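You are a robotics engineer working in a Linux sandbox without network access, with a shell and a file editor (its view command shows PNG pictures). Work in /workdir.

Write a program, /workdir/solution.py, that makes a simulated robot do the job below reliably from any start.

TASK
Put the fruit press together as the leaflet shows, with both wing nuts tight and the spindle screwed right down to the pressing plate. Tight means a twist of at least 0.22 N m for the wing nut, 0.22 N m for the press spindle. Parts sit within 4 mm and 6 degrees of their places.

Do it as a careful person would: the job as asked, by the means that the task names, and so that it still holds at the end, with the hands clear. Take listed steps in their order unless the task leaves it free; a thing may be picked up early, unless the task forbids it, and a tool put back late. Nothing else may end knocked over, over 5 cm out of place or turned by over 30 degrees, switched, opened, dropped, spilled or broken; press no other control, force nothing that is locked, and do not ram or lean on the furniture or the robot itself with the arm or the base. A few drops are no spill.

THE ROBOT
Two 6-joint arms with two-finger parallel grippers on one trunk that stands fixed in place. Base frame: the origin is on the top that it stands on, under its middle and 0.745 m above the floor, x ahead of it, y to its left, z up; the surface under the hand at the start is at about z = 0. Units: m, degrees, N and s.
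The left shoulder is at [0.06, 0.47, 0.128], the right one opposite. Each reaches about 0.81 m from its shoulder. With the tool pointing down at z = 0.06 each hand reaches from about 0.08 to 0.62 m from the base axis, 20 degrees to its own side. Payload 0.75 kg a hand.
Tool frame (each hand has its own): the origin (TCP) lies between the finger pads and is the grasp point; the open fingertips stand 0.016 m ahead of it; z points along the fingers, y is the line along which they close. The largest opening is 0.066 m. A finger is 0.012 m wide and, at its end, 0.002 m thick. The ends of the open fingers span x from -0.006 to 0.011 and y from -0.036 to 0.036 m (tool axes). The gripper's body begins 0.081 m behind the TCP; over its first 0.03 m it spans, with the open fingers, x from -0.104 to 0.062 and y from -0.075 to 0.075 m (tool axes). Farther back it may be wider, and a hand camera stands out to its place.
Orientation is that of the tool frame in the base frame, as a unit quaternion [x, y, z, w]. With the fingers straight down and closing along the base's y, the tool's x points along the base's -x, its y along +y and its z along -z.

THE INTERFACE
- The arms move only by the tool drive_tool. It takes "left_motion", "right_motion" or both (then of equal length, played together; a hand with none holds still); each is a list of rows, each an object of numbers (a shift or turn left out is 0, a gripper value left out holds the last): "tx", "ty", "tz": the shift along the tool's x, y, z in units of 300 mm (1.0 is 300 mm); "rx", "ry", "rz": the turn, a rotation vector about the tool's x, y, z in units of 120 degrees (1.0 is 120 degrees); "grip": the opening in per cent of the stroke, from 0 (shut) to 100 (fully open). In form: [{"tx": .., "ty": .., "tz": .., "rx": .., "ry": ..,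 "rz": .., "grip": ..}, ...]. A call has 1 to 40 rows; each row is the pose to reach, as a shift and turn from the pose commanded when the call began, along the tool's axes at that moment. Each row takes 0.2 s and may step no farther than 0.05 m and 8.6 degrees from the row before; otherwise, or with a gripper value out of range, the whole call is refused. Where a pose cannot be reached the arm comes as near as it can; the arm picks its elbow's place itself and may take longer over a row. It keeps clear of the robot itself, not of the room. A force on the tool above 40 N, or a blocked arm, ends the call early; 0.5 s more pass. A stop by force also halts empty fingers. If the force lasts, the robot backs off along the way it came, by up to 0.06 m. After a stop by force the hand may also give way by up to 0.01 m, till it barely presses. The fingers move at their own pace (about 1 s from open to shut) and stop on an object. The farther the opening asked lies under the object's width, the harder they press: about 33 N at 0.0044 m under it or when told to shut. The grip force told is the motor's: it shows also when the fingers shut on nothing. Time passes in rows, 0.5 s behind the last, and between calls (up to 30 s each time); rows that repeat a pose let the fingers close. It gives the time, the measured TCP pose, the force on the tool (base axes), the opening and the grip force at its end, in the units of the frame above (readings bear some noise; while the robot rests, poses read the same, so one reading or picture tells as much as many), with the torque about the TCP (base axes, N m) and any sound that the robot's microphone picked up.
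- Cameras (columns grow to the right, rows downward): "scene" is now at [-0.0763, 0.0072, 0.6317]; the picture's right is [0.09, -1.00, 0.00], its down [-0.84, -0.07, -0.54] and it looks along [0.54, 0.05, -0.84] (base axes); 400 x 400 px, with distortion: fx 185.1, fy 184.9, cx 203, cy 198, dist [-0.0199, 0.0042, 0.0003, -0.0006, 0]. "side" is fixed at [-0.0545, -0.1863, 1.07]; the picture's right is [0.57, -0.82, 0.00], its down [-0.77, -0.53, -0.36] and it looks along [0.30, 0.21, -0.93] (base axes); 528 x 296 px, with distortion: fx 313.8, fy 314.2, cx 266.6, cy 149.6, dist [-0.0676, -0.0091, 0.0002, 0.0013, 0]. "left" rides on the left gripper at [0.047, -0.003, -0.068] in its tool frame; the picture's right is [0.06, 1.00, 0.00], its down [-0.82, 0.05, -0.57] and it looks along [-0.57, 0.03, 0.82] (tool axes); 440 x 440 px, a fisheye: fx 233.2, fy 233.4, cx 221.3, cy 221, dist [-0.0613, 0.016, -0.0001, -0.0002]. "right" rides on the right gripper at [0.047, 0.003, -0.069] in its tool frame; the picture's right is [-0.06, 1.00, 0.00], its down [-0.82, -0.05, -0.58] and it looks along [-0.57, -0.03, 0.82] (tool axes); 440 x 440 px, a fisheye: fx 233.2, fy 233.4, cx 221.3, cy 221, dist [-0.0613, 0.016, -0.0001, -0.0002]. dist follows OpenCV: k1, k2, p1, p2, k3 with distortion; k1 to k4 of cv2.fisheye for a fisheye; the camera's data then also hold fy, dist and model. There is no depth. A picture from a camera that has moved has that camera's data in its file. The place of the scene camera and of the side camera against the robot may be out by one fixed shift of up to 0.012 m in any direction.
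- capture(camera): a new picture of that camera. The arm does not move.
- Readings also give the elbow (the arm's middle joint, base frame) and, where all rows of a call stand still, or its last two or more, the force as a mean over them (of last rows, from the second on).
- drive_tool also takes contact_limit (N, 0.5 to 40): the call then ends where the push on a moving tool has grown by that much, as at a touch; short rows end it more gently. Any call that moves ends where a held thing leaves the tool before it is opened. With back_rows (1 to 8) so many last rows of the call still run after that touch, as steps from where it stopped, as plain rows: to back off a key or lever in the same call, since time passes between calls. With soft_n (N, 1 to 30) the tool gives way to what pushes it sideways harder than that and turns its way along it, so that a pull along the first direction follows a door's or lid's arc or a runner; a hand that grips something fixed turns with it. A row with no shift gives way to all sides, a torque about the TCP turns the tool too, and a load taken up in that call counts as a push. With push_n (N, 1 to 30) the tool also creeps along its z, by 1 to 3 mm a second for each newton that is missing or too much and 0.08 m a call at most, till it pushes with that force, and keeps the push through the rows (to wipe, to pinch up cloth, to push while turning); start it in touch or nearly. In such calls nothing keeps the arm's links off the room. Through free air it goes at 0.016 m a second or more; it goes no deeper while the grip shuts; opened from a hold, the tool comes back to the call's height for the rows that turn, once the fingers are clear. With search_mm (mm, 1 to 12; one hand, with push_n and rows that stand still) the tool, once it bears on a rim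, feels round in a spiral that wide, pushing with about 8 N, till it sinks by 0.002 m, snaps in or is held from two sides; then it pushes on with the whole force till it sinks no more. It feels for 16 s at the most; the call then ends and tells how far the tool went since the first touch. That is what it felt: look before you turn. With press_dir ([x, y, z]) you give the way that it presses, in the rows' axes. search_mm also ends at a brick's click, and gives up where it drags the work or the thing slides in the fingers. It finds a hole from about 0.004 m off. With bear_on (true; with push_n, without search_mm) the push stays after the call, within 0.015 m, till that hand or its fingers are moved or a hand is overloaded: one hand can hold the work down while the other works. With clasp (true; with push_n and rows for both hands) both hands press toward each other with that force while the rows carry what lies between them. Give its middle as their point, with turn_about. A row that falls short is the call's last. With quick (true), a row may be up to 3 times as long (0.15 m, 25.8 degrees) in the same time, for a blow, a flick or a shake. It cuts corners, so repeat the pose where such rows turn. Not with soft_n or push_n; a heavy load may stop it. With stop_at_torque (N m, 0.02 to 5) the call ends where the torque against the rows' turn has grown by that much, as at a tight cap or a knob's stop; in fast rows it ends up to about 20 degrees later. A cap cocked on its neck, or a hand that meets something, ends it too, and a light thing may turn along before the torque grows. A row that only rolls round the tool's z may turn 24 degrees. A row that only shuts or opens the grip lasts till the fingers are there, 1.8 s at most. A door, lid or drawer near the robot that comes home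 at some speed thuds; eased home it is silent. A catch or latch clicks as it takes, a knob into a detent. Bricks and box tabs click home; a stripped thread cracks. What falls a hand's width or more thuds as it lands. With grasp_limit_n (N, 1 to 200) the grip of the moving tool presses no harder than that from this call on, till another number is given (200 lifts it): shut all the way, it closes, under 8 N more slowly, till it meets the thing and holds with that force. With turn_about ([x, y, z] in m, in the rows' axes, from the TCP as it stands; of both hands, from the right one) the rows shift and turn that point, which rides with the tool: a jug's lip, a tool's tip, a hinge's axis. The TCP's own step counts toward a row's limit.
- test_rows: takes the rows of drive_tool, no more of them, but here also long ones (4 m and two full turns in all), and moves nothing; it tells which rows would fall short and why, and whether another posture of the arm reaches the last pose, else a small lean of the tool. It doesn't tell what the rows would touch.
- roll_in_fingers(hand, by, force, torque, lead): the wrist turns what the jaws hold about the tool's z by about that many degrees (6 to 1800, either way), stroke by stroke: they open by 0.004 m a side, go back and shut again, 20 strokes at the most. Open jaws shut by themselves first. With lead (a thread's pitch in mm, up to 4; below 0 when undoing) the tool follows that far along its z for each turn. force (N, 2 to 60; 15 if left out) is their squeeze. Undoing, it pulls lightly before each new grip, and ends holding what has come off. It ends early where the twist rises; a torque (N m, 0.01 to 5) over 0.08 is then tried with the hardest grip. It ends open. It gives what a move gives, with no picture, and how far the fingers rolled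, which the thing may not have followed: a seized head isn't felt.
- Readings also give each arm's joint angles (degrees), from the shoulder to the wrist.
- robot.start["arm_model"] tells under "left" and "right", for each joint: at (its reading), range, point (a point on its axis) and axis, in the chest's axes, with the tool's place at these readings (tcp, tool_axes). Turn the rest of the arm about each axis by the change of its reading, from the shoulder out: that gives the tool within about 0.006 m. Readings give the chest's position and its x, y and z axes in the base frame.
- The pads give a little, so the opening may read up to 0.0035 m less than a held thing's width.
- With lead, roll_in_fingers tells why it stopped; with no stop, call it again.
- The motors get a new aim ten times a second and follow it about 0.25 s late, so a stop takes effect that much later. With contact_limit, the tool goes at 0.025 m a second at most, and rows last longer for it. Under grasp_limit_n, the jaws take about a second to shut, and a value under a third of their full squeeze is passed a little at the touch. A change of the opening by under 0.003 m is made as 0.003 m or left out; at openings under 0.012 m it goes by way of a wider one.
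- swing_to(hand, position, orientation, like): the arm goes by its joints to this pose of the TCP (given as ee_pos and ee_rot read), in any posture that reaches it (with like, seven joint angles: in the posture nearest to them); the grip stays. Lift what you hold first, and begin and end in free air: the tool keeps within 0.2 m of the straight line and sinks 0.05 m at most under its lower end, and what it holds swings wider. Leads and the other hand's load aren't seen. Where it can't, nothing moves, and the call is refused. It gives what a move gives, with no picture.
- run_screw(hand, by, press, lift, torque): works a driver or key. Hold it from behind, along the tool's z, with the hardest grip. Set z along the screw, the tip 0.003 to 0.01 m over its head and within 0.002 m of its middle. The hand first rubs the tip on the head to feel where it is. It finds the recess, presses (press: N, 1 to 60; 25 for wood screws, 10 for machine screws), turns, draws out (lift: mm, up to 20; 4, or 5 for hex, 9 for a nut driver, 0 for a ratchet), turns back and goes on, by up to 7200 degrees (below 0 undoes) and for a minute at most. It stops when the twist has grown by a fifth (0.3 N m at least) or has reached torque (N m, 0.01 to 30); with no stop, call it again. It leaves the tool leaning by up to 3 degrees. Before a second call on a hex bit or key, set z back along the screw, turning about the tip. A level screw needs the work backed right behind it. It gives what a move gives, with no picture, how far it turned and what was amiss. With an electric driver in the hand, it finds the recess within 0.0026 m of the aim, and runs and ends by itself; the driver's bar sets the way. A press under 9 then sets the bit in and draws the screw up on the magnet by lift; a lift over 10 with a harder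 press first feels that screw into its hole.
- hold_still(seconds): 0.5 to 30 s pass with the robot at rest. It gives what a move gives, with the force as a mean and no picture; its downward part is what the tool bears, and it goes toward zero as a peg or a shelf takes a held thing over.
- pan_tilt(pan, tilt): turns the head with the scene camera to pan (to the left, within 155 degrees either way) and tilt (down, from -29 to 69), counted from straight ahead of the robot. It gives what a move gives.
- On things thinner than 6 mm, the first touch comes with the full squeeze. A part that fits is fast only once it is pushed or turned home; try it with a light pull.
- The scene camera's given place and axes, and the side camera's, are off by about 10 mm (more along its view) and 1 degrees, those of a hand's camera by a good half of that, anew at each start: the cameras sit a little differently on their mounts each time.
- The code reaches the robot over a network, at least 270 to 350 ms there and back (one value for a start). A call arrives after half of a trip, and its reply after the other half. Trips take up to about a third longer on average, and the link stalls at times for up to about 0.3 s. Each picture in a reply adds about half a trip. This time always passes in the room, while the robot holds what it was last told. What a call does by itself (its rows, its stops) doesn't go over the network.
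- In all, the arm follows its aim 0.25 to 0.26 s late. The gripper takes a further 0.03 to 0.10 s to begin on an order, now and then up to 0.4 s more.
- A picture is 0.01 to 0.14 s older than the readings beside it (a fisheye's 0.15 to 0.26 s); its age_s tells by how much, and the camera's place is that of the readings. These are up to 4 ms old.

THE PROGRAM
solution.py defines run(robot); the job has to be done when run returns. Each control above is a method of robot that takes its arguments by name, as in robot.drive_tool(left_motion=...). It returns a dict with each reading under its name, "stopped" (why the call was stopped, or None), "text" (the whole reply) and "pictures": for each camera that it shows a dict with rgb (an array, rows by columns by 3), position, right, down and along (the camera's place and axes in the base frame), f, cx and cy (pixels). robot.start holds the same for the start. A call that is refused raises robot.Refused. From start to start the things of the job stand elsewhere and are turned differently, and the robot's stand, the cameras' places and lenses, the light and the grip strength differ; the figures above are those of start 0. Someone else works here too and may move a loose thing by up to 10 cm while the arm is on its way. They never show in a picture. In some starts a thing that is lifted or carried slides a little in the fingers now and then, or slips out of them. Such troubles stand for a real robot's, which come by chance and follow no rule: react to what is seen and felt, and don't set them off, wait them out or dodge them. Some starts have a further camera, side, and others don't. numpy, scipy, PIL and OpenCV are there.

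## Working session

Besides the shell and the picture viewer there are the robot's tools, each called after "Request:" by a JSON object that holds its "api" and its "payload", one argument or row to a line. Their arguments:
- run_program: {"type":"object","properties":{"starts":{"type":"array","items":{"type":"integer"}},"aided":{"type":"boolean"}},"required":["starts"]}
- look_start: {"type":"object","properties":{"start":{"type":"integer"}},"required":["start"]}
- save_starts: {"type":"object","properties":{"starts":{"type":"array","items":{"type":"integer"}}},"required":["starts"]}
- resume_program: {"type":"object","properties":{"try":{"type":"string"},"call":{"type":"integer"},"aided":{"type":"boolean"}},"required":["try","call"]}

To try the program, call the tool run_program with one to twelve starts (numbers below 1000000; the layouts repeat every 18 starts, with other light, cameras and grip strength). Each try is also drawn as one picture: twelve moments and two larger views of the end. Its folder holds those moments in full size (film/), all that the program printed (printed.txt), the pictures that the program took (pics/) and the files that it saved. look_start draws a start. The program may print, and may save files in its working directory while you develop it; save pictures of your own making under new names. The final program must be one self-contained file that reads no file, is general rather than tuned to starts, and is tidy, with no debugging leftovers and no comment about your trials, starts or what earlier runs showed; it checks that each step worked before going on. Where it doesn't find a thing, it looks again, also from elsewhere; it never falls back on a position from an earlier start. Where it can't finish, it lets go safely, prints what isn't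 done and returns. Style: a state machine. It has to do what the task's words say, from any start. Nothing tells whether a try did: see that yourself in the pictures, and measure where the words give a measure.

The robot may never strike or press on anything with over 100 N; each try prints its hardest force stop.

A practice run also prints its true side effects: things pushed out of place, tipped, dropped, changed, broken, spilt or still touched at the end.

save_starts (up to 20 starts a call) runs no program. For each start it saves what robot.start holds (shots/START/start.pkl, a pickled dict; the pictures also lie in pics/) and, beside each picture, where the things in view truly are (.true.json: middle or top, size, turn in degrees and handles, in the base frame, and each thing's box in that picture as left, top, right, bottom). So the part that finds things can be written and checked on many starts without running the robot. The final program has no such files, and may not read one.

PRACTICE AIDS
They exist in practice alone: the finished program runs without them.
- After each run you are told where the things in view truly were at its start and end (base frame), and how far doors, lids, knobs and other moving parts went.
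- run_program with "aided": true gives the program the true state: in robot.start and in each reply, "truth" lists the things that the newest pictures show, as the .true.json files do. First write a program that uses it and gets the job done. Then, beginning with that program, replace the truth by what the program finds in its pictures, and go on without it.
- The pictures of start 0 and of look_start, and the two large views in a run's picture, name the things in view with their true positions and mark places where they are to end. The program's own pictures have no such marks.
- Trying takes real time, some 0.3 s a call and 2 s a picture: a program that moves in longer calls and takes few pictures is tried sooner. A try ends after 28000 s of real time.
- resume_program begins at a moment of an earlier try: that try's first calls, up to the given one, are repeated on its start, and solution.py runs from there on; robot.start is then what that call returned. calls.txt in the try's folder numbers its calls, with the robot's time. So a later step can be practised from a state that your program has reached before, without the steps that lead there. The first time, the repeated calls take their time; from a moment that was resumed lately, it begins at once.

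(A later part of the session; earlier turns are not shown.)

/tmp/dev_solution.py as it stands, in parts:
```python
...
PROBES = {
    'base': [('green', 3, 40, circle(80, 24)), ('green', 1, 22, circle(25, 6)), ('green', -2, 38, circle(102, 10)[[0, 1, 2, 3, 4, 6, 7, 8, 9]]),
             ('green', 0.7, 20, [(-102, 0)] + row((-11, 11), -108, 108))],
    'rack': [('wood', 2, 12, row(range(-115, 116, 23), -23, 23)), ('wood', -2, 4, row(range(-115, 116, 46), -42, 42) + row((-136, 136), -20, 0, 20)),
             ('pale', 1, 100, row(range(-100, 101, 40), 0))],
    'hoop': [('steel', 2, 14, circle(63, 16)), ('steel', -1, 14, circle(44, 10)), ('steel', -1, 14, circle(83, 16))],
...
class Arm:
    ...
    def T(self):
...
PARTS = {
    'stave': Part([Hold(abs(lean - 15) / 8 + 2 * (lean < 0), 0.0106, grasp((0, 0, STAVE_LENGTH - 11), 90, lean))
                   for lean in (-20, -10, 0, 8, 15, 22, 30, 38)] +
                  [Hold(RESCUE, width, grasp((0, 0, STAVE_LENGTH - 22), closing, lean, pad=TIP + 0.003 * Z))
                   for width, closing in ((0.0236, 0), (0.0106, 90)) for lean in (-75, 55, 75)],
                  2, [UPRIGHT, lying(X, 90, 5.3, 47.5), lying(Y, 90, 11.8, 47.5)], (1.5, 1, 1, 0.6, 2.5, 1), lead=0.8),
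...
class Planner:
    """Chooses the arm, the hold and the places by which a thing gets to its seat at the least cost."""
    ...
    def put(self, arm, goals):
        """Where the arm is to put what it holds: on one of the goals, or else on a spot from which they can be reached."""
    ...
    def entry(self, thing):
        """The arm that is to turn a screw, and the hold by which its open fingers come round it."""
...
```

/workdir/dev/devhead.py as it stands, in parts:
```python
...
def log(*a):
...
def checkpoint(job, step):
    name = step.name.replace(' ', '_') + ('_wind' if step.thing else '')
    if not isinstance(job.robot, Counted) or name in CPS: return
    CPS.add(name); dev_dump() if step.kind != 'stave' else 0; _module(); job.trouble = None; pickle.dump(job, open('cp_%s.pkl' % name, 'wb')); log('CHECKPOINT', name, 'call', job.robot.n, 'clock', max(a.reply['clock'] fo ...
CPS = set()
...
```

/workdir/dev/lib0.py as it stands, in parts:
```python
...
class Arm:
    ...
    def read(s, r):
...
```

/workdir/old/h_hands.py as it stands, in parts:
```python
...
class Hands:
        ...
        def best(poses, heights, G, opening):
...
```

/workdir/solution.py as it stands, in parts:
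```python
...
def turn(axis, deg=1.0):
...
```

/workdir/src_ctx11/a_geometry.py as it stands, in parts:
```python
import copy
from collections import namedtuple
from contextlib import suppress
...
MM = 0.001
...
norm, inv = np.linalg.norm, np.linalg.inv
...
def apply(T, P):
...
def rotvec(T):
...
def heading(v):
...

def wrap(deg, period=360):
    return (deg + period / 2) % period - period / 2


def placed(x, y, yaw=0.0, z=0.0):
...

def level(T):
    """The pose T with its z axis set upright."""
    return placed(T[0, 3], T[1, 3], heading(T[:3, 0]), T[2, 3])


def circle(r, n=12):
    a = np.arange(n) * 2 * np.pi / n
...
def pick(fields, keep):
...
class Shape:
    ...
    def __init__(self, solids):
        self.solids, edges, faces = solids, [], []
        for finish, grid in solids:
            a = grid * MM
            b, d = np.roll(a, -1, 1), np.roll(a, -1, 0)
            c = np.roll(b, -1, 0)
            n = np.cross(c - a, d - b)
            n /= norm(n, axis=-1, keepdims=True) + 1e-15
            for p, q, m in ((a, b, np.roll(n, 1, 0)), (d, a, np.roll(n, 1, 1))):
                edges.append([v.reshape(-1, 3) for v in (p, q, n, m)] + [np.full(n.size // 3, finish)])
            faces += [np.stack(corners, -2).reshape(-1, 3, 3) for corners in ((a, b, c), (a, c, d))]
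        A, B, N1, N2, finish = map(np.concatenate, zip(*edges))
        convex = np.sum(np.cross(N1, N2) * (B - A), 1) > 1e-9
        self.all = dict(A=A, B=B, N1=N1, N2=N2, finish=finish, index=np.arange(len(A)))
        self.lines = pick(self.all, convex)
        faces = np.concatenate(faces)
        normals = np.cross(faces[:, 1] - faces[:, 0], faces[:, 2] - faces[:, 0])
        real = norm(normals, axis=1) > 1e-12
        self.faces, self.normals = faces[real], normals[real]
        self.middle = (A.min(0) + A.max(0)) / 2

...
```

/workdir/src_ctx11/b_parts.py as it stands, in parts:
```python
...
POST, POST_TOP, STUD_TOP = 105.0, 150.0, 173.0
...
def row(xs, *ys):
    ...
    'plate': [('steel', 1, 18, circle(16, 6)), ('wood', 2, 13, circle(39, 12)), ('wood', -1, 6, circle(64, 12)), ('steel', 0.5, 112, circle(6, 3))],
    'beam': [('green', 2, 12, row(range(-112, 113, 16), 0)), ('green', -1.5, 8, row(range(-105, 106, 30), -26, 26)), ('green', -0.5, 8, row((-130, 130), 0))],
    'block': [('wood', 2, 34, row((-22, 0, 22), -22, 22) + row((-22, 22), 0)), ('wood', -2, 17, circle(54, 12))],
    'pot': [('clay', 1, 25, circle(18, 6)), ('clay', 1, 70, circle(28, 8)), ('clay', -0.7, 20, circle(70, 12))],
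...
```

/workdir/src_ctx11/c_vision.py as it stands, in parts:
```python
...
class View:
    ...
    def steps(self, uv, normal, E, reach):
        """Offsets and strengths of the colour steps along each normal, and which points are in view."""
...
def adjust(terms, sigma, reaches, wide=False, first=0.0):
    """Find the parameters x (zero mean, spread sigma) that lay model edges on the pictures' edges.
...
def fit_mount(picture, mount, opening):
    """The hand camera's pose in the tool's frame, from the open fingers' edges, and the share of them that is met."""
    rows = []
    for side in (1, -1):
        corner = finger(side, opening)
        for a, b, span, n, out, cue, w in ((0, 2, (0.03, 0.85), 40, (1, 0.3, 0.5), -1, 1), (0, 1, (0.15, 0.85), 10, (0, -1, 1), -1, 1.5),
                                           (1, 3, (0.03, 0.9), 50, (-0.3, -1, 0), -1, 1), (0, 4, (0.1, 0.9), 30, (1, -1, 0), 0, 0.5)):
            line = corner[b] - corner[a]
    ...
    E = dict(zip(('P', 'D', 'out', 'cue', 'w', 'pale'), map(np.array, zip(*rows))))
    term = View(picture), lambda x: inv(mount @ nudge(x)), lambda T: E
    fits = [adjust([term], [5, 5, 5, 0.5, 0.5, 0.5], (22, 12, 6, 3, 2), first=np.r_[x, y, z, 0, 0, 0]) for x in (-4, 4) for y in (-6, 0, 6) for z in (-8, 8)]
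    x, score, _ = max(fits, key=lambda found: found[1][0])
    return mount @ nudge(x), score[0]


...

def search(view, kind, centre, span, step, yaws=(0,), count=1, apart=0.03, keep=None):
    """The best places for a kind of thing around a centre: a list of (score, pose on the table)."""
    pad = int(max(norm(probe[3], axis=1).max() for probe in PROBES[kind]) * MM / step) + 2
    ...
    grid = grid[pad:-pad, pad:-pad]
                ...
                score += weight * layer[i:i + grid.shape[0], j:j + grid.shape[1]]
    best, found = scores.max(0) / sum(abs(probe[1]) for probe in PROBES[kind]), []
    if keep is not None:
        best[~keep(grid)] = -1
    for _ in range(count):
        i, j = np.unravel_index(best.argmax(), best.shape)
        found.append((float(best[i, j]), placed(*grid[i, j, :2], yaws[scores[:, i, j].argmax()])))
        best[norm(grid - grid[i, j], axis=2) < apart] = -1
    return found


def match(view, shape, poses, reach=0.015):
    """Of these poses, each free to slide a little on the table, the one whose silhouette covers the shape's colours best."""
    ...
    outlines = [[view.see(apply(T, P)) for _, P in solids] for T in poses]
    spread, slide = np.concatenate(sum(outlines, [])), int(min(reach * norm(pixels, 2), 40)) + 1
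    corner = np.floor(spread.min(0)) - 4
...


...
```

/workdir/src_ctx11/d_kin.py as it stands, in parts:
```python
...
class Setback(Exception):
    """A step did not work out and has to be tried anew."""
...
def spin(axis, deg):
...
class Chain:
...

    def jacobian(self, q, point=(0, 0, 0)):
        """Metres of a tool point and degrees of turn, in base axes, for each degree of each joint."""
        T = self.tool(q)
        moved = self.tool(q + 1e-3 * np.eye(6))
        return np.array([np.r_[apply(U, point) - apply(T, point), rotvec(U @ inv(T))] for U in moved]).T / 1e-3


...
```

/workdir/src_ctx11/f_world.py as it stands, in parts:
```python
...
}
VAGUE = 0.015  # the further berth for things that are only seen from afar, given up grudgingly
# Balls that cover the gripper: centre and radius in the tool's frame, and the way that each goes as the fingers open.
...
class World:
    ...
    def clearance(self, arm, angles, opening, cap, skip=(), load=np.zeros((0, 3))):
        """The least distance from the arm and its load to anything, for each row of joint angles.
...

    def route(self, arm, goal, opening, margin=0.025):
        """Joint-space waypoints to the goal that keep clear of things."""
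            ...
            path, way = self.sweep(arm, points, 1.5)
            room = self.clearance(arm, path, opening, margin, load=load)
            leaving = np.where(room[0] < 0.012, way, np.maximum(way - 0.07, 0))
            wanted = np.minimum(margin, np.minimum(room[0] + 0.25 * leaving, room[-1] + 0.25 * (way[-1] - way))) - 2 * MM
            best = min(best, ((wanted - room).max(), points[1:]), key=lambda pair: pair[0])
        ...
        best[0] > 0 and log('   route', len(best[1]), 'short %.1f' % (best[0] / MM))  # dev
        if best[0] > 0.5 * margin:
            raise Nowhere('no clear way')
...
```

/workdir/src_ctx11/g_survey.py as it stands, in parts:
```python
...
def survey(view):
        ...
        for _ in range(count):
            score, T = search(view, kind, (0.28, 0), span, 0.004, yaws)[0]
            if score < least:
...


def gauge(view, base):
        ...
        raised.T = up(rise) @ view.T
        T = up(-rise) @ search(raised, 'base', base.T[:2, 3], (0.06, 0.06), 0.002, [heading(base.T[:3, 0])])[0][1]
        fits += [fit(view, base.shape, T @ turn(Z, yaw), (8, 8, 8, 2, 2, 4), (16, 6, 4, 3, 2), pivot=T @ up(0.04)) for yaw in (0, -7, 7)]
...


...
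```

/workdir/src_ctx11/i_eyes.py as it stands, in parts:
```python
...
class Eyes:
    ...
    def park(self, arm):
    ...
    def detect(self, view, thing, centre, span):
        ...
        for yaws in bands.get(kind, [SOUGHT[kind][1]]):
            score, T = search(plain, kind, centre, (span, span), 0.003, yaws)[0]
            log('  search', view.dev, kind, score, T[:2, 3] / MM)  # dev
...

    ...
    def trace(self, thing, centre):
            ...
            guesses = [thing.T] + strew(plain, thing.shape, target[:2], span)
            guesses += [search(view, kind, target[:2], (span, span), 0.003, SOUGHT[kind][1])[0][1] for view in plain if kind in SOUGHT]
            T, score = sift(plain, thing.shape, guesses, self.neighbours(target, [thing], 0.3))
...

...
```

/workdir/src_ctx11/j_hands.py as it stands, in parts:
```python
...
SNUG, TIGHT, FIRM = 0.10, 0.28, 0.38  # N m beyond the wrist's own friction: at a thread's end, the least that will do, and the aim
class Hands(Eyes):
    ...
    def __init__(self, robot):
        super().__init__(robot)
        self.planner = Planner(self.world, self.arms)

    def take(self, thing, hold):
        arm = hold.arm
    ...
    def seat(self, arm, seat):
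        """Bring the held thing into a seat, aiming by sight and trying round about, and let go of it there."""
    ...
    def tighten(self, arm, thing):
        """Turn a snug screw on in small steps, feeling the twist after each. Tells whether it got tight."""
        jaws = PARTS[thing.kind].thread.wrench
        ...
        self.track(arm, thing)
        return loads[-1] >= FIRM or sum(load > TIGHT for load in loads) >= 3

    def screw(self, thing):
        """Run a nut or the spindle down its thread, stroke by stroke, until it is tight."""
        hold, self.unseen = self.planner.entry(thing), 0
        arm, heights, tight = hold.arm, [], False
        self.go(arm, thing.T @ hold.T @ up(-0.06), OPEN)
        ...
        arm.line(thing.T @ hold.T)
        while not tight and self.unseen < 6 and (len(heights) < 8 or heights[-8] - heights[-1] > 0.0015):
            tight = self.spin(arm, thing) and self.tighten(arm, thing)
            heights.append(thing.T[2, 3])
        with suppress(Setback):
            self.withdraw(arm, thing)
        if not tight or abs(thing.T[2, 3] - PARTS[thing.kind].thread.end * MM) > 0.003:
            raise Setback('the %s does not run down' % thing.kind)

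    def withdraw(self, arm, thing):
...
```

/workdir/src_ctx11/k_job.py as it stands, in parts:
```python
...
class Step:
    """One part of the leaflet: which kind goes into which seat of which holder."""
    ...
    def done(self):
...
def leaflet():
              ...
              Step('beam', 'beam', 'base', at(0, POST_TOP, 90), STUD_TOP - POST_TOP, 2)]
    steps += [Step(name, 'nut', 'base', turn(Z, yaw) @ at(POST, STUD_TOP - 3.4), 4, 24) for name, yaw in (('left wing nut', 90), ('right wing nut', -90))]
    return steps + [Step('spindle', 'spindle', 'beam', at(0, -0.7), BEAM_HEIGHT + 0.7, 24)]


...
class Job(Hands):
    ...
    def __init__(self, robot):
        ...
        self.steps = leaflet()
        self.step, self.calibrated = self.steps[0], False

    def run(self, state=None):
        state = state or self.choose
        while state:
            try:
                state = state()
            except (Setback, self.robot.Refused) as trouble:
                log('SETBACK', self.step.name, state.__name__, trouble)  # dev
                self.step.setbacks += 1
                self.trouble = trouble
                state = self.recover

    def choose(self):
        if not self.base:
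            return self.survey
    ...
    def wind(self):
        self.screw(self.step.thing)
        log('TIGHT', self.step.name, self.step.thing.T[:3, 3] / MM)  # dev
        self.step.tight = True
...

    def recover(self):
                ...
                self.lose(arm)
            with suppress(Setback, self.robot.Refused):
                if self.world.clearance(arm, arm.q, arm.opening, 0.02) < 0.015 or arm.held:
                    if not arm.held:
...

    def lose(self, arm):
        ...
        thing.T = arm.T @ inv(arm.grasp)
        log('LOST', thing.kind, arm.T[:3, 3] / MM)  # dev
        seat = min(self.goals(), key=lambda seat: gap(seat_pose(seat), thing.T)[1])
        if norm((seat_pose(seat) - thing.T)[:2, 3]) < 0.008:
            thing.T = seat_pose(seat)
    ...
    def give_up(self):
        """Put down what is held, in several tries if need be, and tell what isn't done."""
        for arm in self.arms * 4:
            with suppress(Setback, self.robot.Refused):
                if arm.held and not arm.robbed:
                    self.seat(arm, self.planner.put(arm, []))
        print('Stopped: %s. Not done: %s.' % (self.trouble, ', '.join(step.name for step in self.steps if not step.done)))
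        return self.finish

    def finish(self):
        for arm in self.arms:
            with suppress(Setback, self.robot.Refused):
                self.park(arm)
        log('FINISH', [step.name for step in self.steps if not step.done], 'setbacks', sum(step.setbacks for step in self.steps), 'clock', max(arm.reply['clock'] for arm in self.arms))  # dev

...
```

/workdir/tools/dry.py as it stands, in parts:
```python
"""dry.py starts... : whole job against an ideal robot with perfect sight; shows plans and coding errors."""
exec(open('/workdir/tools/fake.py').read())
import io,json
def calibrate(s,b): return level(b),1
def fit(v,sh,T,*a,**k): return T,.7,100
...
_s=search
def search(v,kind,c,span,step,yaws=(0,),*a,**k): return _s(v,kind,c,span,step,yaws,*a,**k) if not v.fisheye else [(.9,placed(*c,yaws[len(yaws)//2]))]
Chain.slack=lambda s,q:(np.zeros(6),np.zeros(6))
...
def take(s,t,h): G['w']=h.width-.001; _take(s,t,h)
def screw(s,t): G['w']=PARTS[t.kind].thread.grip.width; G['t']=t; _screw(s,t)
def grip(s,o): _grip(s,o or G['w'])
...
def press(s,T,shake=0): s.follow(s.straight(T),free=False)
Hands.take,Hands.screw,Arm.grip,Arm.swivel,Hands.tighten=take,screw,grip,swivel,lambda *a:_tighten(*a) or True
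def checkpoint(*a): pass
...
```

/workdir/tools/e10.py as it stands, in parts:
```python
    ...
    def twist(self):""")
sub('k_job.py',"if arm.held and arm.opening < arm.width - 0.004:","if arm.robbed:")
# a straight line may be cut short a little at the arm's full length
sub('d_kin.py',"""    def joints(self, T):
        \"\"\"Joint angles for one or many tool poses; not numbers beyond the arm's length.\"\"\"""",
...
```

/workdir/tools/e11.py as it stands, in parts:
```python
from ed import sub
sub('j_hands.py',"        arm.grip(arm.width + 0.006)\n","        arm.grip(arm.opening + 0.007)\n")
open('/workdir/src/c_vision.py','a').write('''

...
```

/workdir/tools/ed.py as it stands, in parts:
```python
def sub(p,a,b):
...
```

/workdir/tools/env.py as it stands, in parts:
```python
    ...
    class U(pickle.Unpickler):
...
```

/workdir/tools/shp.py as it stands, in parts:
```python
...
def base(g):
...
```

```bash
cd /workdir && cat tools/ed.py && cat > /tmp/e1.py <<'EOF'
import sys; sys.path.insert(0,'/workdir/tools')
from ed import sub
sub('a_geometry.py','''def wrap(deg, period=360):
    return (deg + period / 2) % period - period / 2
''','''def wrap(deg):
    return (deg + 180) % 360 - 180
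''')
sub('a_geometry.py','''def level(T):
    """The pose T with its z axis set upright."""
    return placed(T[0, 3], T[1, 3], heading(T[:3, 0]), T[2, 3])


''','')
sub('a_geometry.py','''        self.all = dict(A=A, B=B, N1=N1, N2=N2, finish=finish, index=np.arange(len(A)))
        self.lines = pick(self.all, convex)
''','''        self.lines = pick(dict(A=A, B=B, N1=N1, N2=N2, finish=finish, index=np.arange(len(A))), convex)
''')
sub('a_geometry.py','''import copy
from collections''','''"""Puts the fruit press together: staves, hoop, pressing plate, beam, wing nuts and spindle, in the leaflet's order.

Things are found by laying models of their edges on the pictures. The arms are calibrated on the press's base, every part is
looked at in the fingers and again in its place, and the screws are tightened by feel. The state machine is `Job`, at the end.
"""
import copy
from collections''')
sub('c_vision.py','''def search(view, kind, centre, span, step, yaws=(0,), count=1, apart=0.03, keep=None):
    """The best places for a kind of thing around a centre: a list of (score, pose on the table)."""''',
'''def search(view, kind, centre, span, step, yaws):
    """The best place for a kind of thing around a centre: its score and its pose on the table."""''')
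sub('c_vision.py','''    best, found = scores.max(0) / sum(abs(probe[1]) for probe in PROBES[kind]), []
    if keep is not None:
        best[~keep(grid)] = -1
    for _ in range(count):
        i, j = np.unravel_index(best.argmax(), best.shape)
        found.append((float(best[i, j]), placed(*grid[i, j, :2], yaws[scores[:, i, j].argmax()])))
        best[norm(grid - grid[i, j], axis=2) < apart] = -1
    return found
''','''    best = scores.max(0) / sum(abs(probe[1]) for probe in PROBES[kind])
    i, j = np.unravel_index(best.argmax(), best.shape)
    return float(best[i, j]), placed(*grid[i, j, :2], yaws[scores[:, i, j].argmax()])
''')
sub('c_vision.py','def match(view, shape, poses, reach=0.015):','def match(view, shape, poses):')
sub('c_vision.py','int(min(reach * norm(pixels, 2), 40)) + 1','int(min(0.015 * norm(pixels, 2), 40)) + 1')
sub('g_survey.py','score, T = search(view, kind, (0.28, 0), span, 0.004, yaws)[0]','score, T = search(view, kind, (0.28, 0), span, 0.004, yaws)')
sub('g_survey.py',"[heading(base.T[:3, 0])])[0][1]","[heading(base.T[:3, 0])])[1]")
sub('i_eyes.py',"score, T = search(plain, kind, centre, (span, span), 0.003, yaws)[0]","score, T = search(plain, kind, centre, (span, span), 0.003, yaws)")
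sub('i_eyes.py',"SOUGHT[kind][1])[0][1] for view in plain","SOUGHT[kind][1])[1] for view in plain")
sub('d_kin.py','''    def jacobian(self, q, point=(0, 0, 0)):
        """Metres of a tool point and degrees of turn, in base axes, for each degree of each joint."""''','''    def jacobian(self, q):
        """Metres of the tool's shift and degrees of its turn, in base axes, for each degree of each joint."""''')
sub('d_kin.py','np.r_[apply(U, point) - apply(T, point), rotvec(U @ inv(T))]','np.r_[U[:3, 3] - T[:3, 3], rotvec(U @ inv(T))]')
sub('f_world.py','def route(self, arm, goal, opening, margin=0.025):','def route(self, arm, goal, opening):')
sub('f_world.py','room = self.clearance(arm, path, opening, margin, load=load)','room = self.clearance(arm, path, opening, BERTH, load=load)')
sub('f_world.py','wanted = np.minimum(margin, np','wanted = np.minimum(BERTH, np')
sub('f_world.py','if best[0] > 0.5 * margin:','if best[0] > BERTH / 2:')
sub('f_world.py','VAGUE = 0.015  # the further','BERTH = 0.025  # the room that a travelling arm keeps round it\nVAGUE = 0.015  # the further')
sub('j_hands.py','''        self.planner = Planner(self.world, self.arms)
''','''        self.planner = Planner(self.world, self.arms)
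        self.unseen = 0  # strokes before which the screw in hand did not show
''')
sub('j_hands.py','''feeling the twist after each. Tells whether it got tight."""''','''feeling the twist after each. Returns the twist that it took if it got tight, else 0."""''')
sub('j_hands.py','''        return loads[-1] >= FIRM or sum(load > TIGHT for load in loads) >= 3
''','''        return max(loads) if loads[-1] >= FIRM or sum(load > TIGHT for load in loads) >= 3 else 0
''')
sub('j_hands.py','''stroke by stroke, until it is tight."""
        hold, self.unseen = self.planner.entry(thing), 0
        arm, heights, tight = hold.arm, [], False''','''stroke by stroke, until it is tight. Returns the twist that it took."""
        hold, self.unseen = self.planner.entry(thing), 0
        arm, heights, twist = hold.arm, [], 0''')
sub('j_hands.py','''        while not tight and self.unseen < 6 and (len(heights) < 8 or heights[-8] - heights[-1] > 0.0015):
            tight = self.spin(arm, thing) and self.tighten(arm, thing)
''','''        while not twist and self.unseen < 6 and (len(heights) < 8 or heights[-8] - heights[-1] > 0.0015):
            twist = self.tighten(arm, thing) if self.spin(arm, thing) else 0
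''')
sub('j_hands.py','''        if not tight or abs(thing.T[2, 3] - PARTS[thing.kind].thread.end * MM) > 0.003:
            raise Setback('the %s does not run down' % thing.kind)
''','''        if not twist or abs(thing.T[2, 3] - PARTS[thing.kind].thread.end * MM) > 0.003:
            raise Setback('the %s does not run down' % thing.kind)
        return twist
''')
sub('k_job.py','''        self.step, self.calibrated = self.steps[0], False

    def run(self, state=None):
        state = state or self.choose
        while state:
            try:
                state = state()
            except (Setback, self.robot.Refused) as trouble:
                log('SETBACK', self.step.name, state.__name__, trouble)  # dev
                self.step.setbacks += 1
                self.trouble = trouble
                state = self.recover
''','''        self.step, self.calibrated = self.steps[0], False
        self.troubles = Setback, robot.Refused, ValueError, cv2.error  # the last two come of a picture or pose that makes no sense

    def run(self):
        state = self.choose
        while state:
            try:
                state = state()
            except self.troubles as trouble:
                log('SETBACK', self.step.name, state.__name__, trouble)  # dev
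                isinstance(trouble, Setback) or log(__import__('traceback').format_exc())  # dev
                print('%s: %s' % (self.step.name, trouble))
                self.step.setbacks += 1
                state = self.recover
''')
sub('k_job.py','''        self.screw(self.step.thing)
        log('TIGHT',''','''        twist = self.screw(self.step.thing)
        print('%s: tight at %.2f N m' % (self.step.name, twist))
        log('TIGHT',''')
sub('k_job.py','''            with suppress(Setback, self.robot.Refused):
                if self.world.clearance''','''            with suppress(*self.troubles):
                if self.world.clearance''')
sub('k_job.py','''        """Put down what is held, in several tries if need be, and tell what isn't done."""
        for arm in self.arms * 4:
            with suppress(Setback, self.robot.Refused):
                if arm.held and not arm.robbed:
                    self.seat(arm, self.planner.put(arm, []))
        print('Stopped: %s. Not done: %s.' % (self.trouble, ', '.join(step.name for step in self.steps if not step.done)))
        return self.finish

    def finish(self):
        for arm in self.arms:
            with suppress(Setback, self.robot.Refused):
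                self.park(arm)
''','''        """Put down what is held, in several tries if need be."""
        for arm in self.arms * 4:
            with suppress(*self.troubles):
                if arm.held and not arm.robbed:
                    self.seat(arm, self.planner.put(arm, []))
        return self.finish

    def finish(self):
        """Take the hands clear, and tell what isn't done."""
        for arm in self.arms:
            with suppress(*self.troubles):
                self.park(arm)
        undone = [step.name for step in self.steps if not step.done]
        print('Not done: %s.' % ', '.join(undone) if undone else 'The press is together.')
''')
sub('k_job.py','''        log('LOST', thing.kind, arm.T[:3, 3] / MM)  # dev
''','''        log('LOST', thing.kind, arm.T[:3, 3] / MM)  # dev
        print('%s: the %s has left the fingers' % (self.step.name, thing.kind))
''')
EOF
python /tmp/e1.py
sed -i 's/def calibrate(s,b): return level(b),1/def calibrate(s,b): return placed(b[0,3],b[1,3],heading(b[:3,0]),b[2,3]),1/; s/else \[(.9,placed(\*c,yaws\[len(yaws)\/\/2\]))\]/else (.9,placed(*c,yaws[len(yaws)\/\/2]))/; s/_tighten(\*a) or True/_tighten(*a) or .4/' tools/dry.py
sed -i 's/; job.trouble = None//' dev/devhead.py
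grep -n "level(\|search(" tools/dry.py tools/dryx.py tools/fake.py; cat tools/fake.py | head -50
```

```text
def sub(p,a,b):
    p='/workdir/src/'+p; s=open(p).read(); assert s.count(a)==1,(p,s.count(a),a); open(p,'w').write(s.replace(a,b))
tools/dry.py:9:def search(v,kind,c,span,step,yaws=(0,),*a,**k): return _s(v,kind,c,span,step,yaws,*a,**k) if not v.fisheye else (.9,placed(*c,yaws[len(yaws)//2]))
"""Dry run against an ideal robot with blank pictures from a start: catches coding errors."""
exec(open('/workdir/tools/env.py').read())
class Fake:
    class Refused(Exception): pass
    def __init__(s,st):
        s.start=pickle.load(open(f'/workdir/shots/{st}/start.pkl','rb')); s.r=dict(s.start); s.T={h:read_pose(s.r,h) for h in('left','right')}; s.n=0; s.r['stopped']=None
    def out(s):
        for h,T in s.T.items():
            q=Chain(h).joints(T); s.r[h+'_ee_pos']=list(T[:3,3]); s.r[h+'_ee_rot']=list(Rotation.from_matrix(T[:3,:3]).as_quat()); s.r[h+'_joint angles']=list(np.insert(q,2,0))
        s.n+=1; return dict(s.r)
    def swing_to(s,**k): return s.out()
    def pan_tilt(s,**k): return s.out()
    def hold_still(s,**k): return s.out()
    def capture(s,camera): return dict(pictures=s.start['pictures'])
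    def drive_tool(s,**k):
        for h in s.T:
            T0=s.T[h]
            for r in k.get(h+'_motion',[]):
                T=T0@shift([.3*r[a] for a in('tx','ty','tz')])@turn([120*r[a] for a in('rx','ry','rz')]); d,a=gap(s.T[h],T); Q=3 if k.get('quick') else 1; assert d<.05*Q and a<8.6*Q,(d,a); s.T[h]=T; s.r['clock']+=.2
                if 'grip' in r: s.r[h+'_opening']=r['grip']*.00066
        return s.out()
```

```bash
cd /workdir && (python tools/dry.py 0 > /tmp/d0.txt 2>&1 & python tools/dry.py 15 > /tmp/d1.txt 2>&1; wait); tail -8 /tmp/d0.txt /tmp/d1.txt; python tools/build.py final && python tools/unused.py; grep -n "dev\b\|log(\|pickle\|open(" solution.py | grep -v "np.log("
```

```text
1938 lines
never read: []
unused in search 502 {'score'}
undefined: set()
longest line 158 over 150: 3tail: option used in invalid context -- 8
```

```bash
cd /workdir && cat /tmp/d0.txt /tmp/d1.txt; awk 'length>150{print FILENAME": "FNR": "length}' solution.py; python - <<'EOF'
import re
src=open('/workdir/solution.py').read()
import tokenize,io
for t in tokenize.generate_tokens(io.StringIO(src).readline):
    if t.type==tokenize.COMMENT: print(t.start[0],t.string[:170])
EOF
```

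```text
Traceback (most recent call last):
  File "/workdir/tools/dry.py", line 39, in <module>
    r=Fake(int(st)); t=time.time(); run(r); print(st,'calls',r.n,'clock %.0f'%r.r['clock'],'cpu %.0f'%(time.time()-t),flush=True)
                                    ~~~^^^
  File "/workdir/src/k_job.py", line 256, in run
    Job(robot).run()
    ~~~~~~~~~~~~~~^^
  File "/workdir/src/k_job.py", line 54, in run
    state = state()
  File "/workdir/src/k_job.py", line 198, in wind
    print('%s: tight at %.2f N m' % (self.step.name, twist))
          ~~~~~~~~~~~~~~~~~~~~~~~~^~~~~~~~~~~~~~~~~~~~~~~~~
TypeError: must be real number, not NoneType
Traceback (most recent call last):
  File "/workdir/tools/dry.py", line 39, in <module>
    r=Fake(int(st)); t=time.time(); run(r); print(st,'calls',r.n,'clock %.0f'%r.r['clock'],'cpu %.0f'%(time.time()-t),flush=True)
                                    ~~~^^^
  File "/workdir/src/k_job.py", line 256, in run
    Job(robot).run()
    ~~~~~~~~~~~~~~^^
  File "/workdir/src/k_job.py", line 54, in run
    state = state()
  File "/workdir/src/k_job.py", line 198, in wind
    print('%s: tight at %.2f N m' % (self.step.name, twist))
          ~~~~~~~~~~~~~~~~~~~~~~~~^~~~~~~~~~~~~~~~~~~~~~~~~
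TypeError: must be real number, not NoneType
solution.py: 259: 158
solution.py: 479: 157
solution.py: 1727: 154
15 # ------------------------------------------------------------------ geometry
16 # Poses are 4 x 4 matrices; lengths are in metres and angles in degrees.
192 # --------------------------------------------------------------------- parts
193 # Sizes in millimetres. Each part's origin is under its middle as it stands in the finished press.
251 # How things look on the table: (colour, weight, height, points); a negative weight marks where the colour ends.
269 # -------------------------------------------------------------------- vision
271 # Colour directions that are higher on a finish than on the table, which is scaled to (1, 1, 1).
273 # Corners of the finger on the +y side at zero opening: near tip, far tip, ridge, pad root, near root.
275 # the most that one straight edge counts, in points, so that short edges are not outvoted
610 # ---------------------------------------------------------------------- arms
614 # of the motors
615 # the true joint angles that are used
702 # how many times as long quick rows are
900 # --------------------------------------------------------------------- world
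902 # Room that things take: (middle, half sizes, corner radius round z), in millimetres.
919 # the room that a travelling arm keeps round it
920 # the further berth for things that are only seen from afar, given up grudgingly
921 # Balls that cover the gripper: centre and radius in the tool's frame, and the way that each goes as the fingers open.
1061 # -------------------------------------------------------------------- survey
1063 # Kinds in the order in which they are sought: how many, the yaws to try, and the least score that counts.
1124 # ------------------------------------------------------------------ planning
1127 # points between the fingertips, in the tool's frame
1128 # from a grip to its approach, over a rim, and of the open fingers round a thing
1129 # what it costs to put a thing down and take it anew
1130 # what the holds cost that are meant for a thing that has fallen over
1131 # degrees that each joint should stay from its limits
1136 # A screw is run down in a `grip`, and tightened by a `wrench`: fingers part open, their edges pushing on its two arms.
1138 # How a part is held, how many turns leave it the same, how it rests, how far (mm, degrees) it may lie askew in the fingers and how much
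1139 # farther once it has slid, how far (mm) it is aimed off against the wrist's give, and the circles (m) in which it is shaken on a rim.
1325 # ------------------------------------------------------- reaching and looking
1327 # the share of a thing's edges that a picture has to meet; less for the press, which hides itself
1328 # How far (mm, degrees) a thing at rest may be from where it was last seen.
1485 # ------------------------------------------------------------------ handling
1487 # mm toward the camera, and aside
1489 # N m beyond the wrist's own friction: at a thread's end, the least that will do, and the aim
1498 # strokes before which the screw in hand did not show
1697 # ----------------------------------------------------------------------- job
1700 # setbacks in one step before the job is given up
1742 # the last two come of a picture or pose that makes no sense
```

```bash
cd /workdir && sed -i "s/G\['t'\]=t; _screw(s,t)/G['t']=t; return _screw(s,t)/" tools/dry.py && cat > /tmp/e2.py <<'EOF'
import sys; sys.path.insert(0,'/workdir/tools')
from ed import sub
sub('b_parts.py',"""    'beam': [('green', 2, 12, row(range(-112, 113, 16), 0)), ('green', -1.5, 8, row(range(-105, 106, 30), -26, 26)), ('green', -0.5, 8, row((-130, 130), 0))],""",
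"""    'beam': [('green', 2, 12, row(range(-112, 113, 16), 0)), ('green', -1.5, 8, row(range(-105, 106, 30), -26, 26)),
             ('green', -0.5, 8, row((-130, 130), 0))],""")
sub('c_vision.py',"""    fits = [adjust([term], [5, 5, 5, 0.5, 0.5, 0.5], (22, 12, 6, 3, 2), first=np.r_[x, y, z, 0, 0, 0]) for x in (-4, 4) for y in (-6, 0, 6) for z in (-8, 8)]""",
"""    fits = [adjust([term], [5, 5, 5, 0.5, 0.5, 0.5], (22, 12, 6, 3, 2), first=np.r_[x, y, z, 0, 0, 0])
            for x in (-4, 4) for y in (-6, 0, 6) for z in (-8, 8)]""")
sub('k_job.py',"""    steps += [Step(name, 'nut', 'base', turn(Z, yaw) @ at(POST, STUD_TOP - 3.4), 4, 24) for name, yaw in (('left wing nut', 90), ('right wing nut', -90))]""",
"""    steps += [Step(side + ' wing nut', 'nut', 'base', turn(Z, yaw) @ at(POST, STUD_TOP - 3.4), 4, 24) for side, yaw in (('left', 90), ('right', -90))]""")
EOF
python /tmp/e2.py; (python tools/dry.py 0 > /tmp/d0.txt 2>&1 & python tools/dry.py 15 > /tmp/d1.txt 2>&1; wait); cat /tmp/d0.txt /tmp/d1.txt; python tools/build.py final && python tools/unused.py; rm -rf src_ctx12; cp -r src src_ctx12; cp solution.py old/final_a.py
```

```text
left wing nut: tight at 0.40 N m
right wing nut: tight at 0.40 N m
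spindle: tight at 0.40 N m
The press is together.
0 calls 556 clock 724 cpu 20
left wing nut: tight at 0.40 N m
right wing nut: tight at 0.40 N m
spindle: tight at 0.40 N m
The press is together.
15 calls 556 clock 745 cpu 20
1940 lines
never read: []
unused in search 504 {'score'}
undefined: set()
longest line 150 over 150: 0
```

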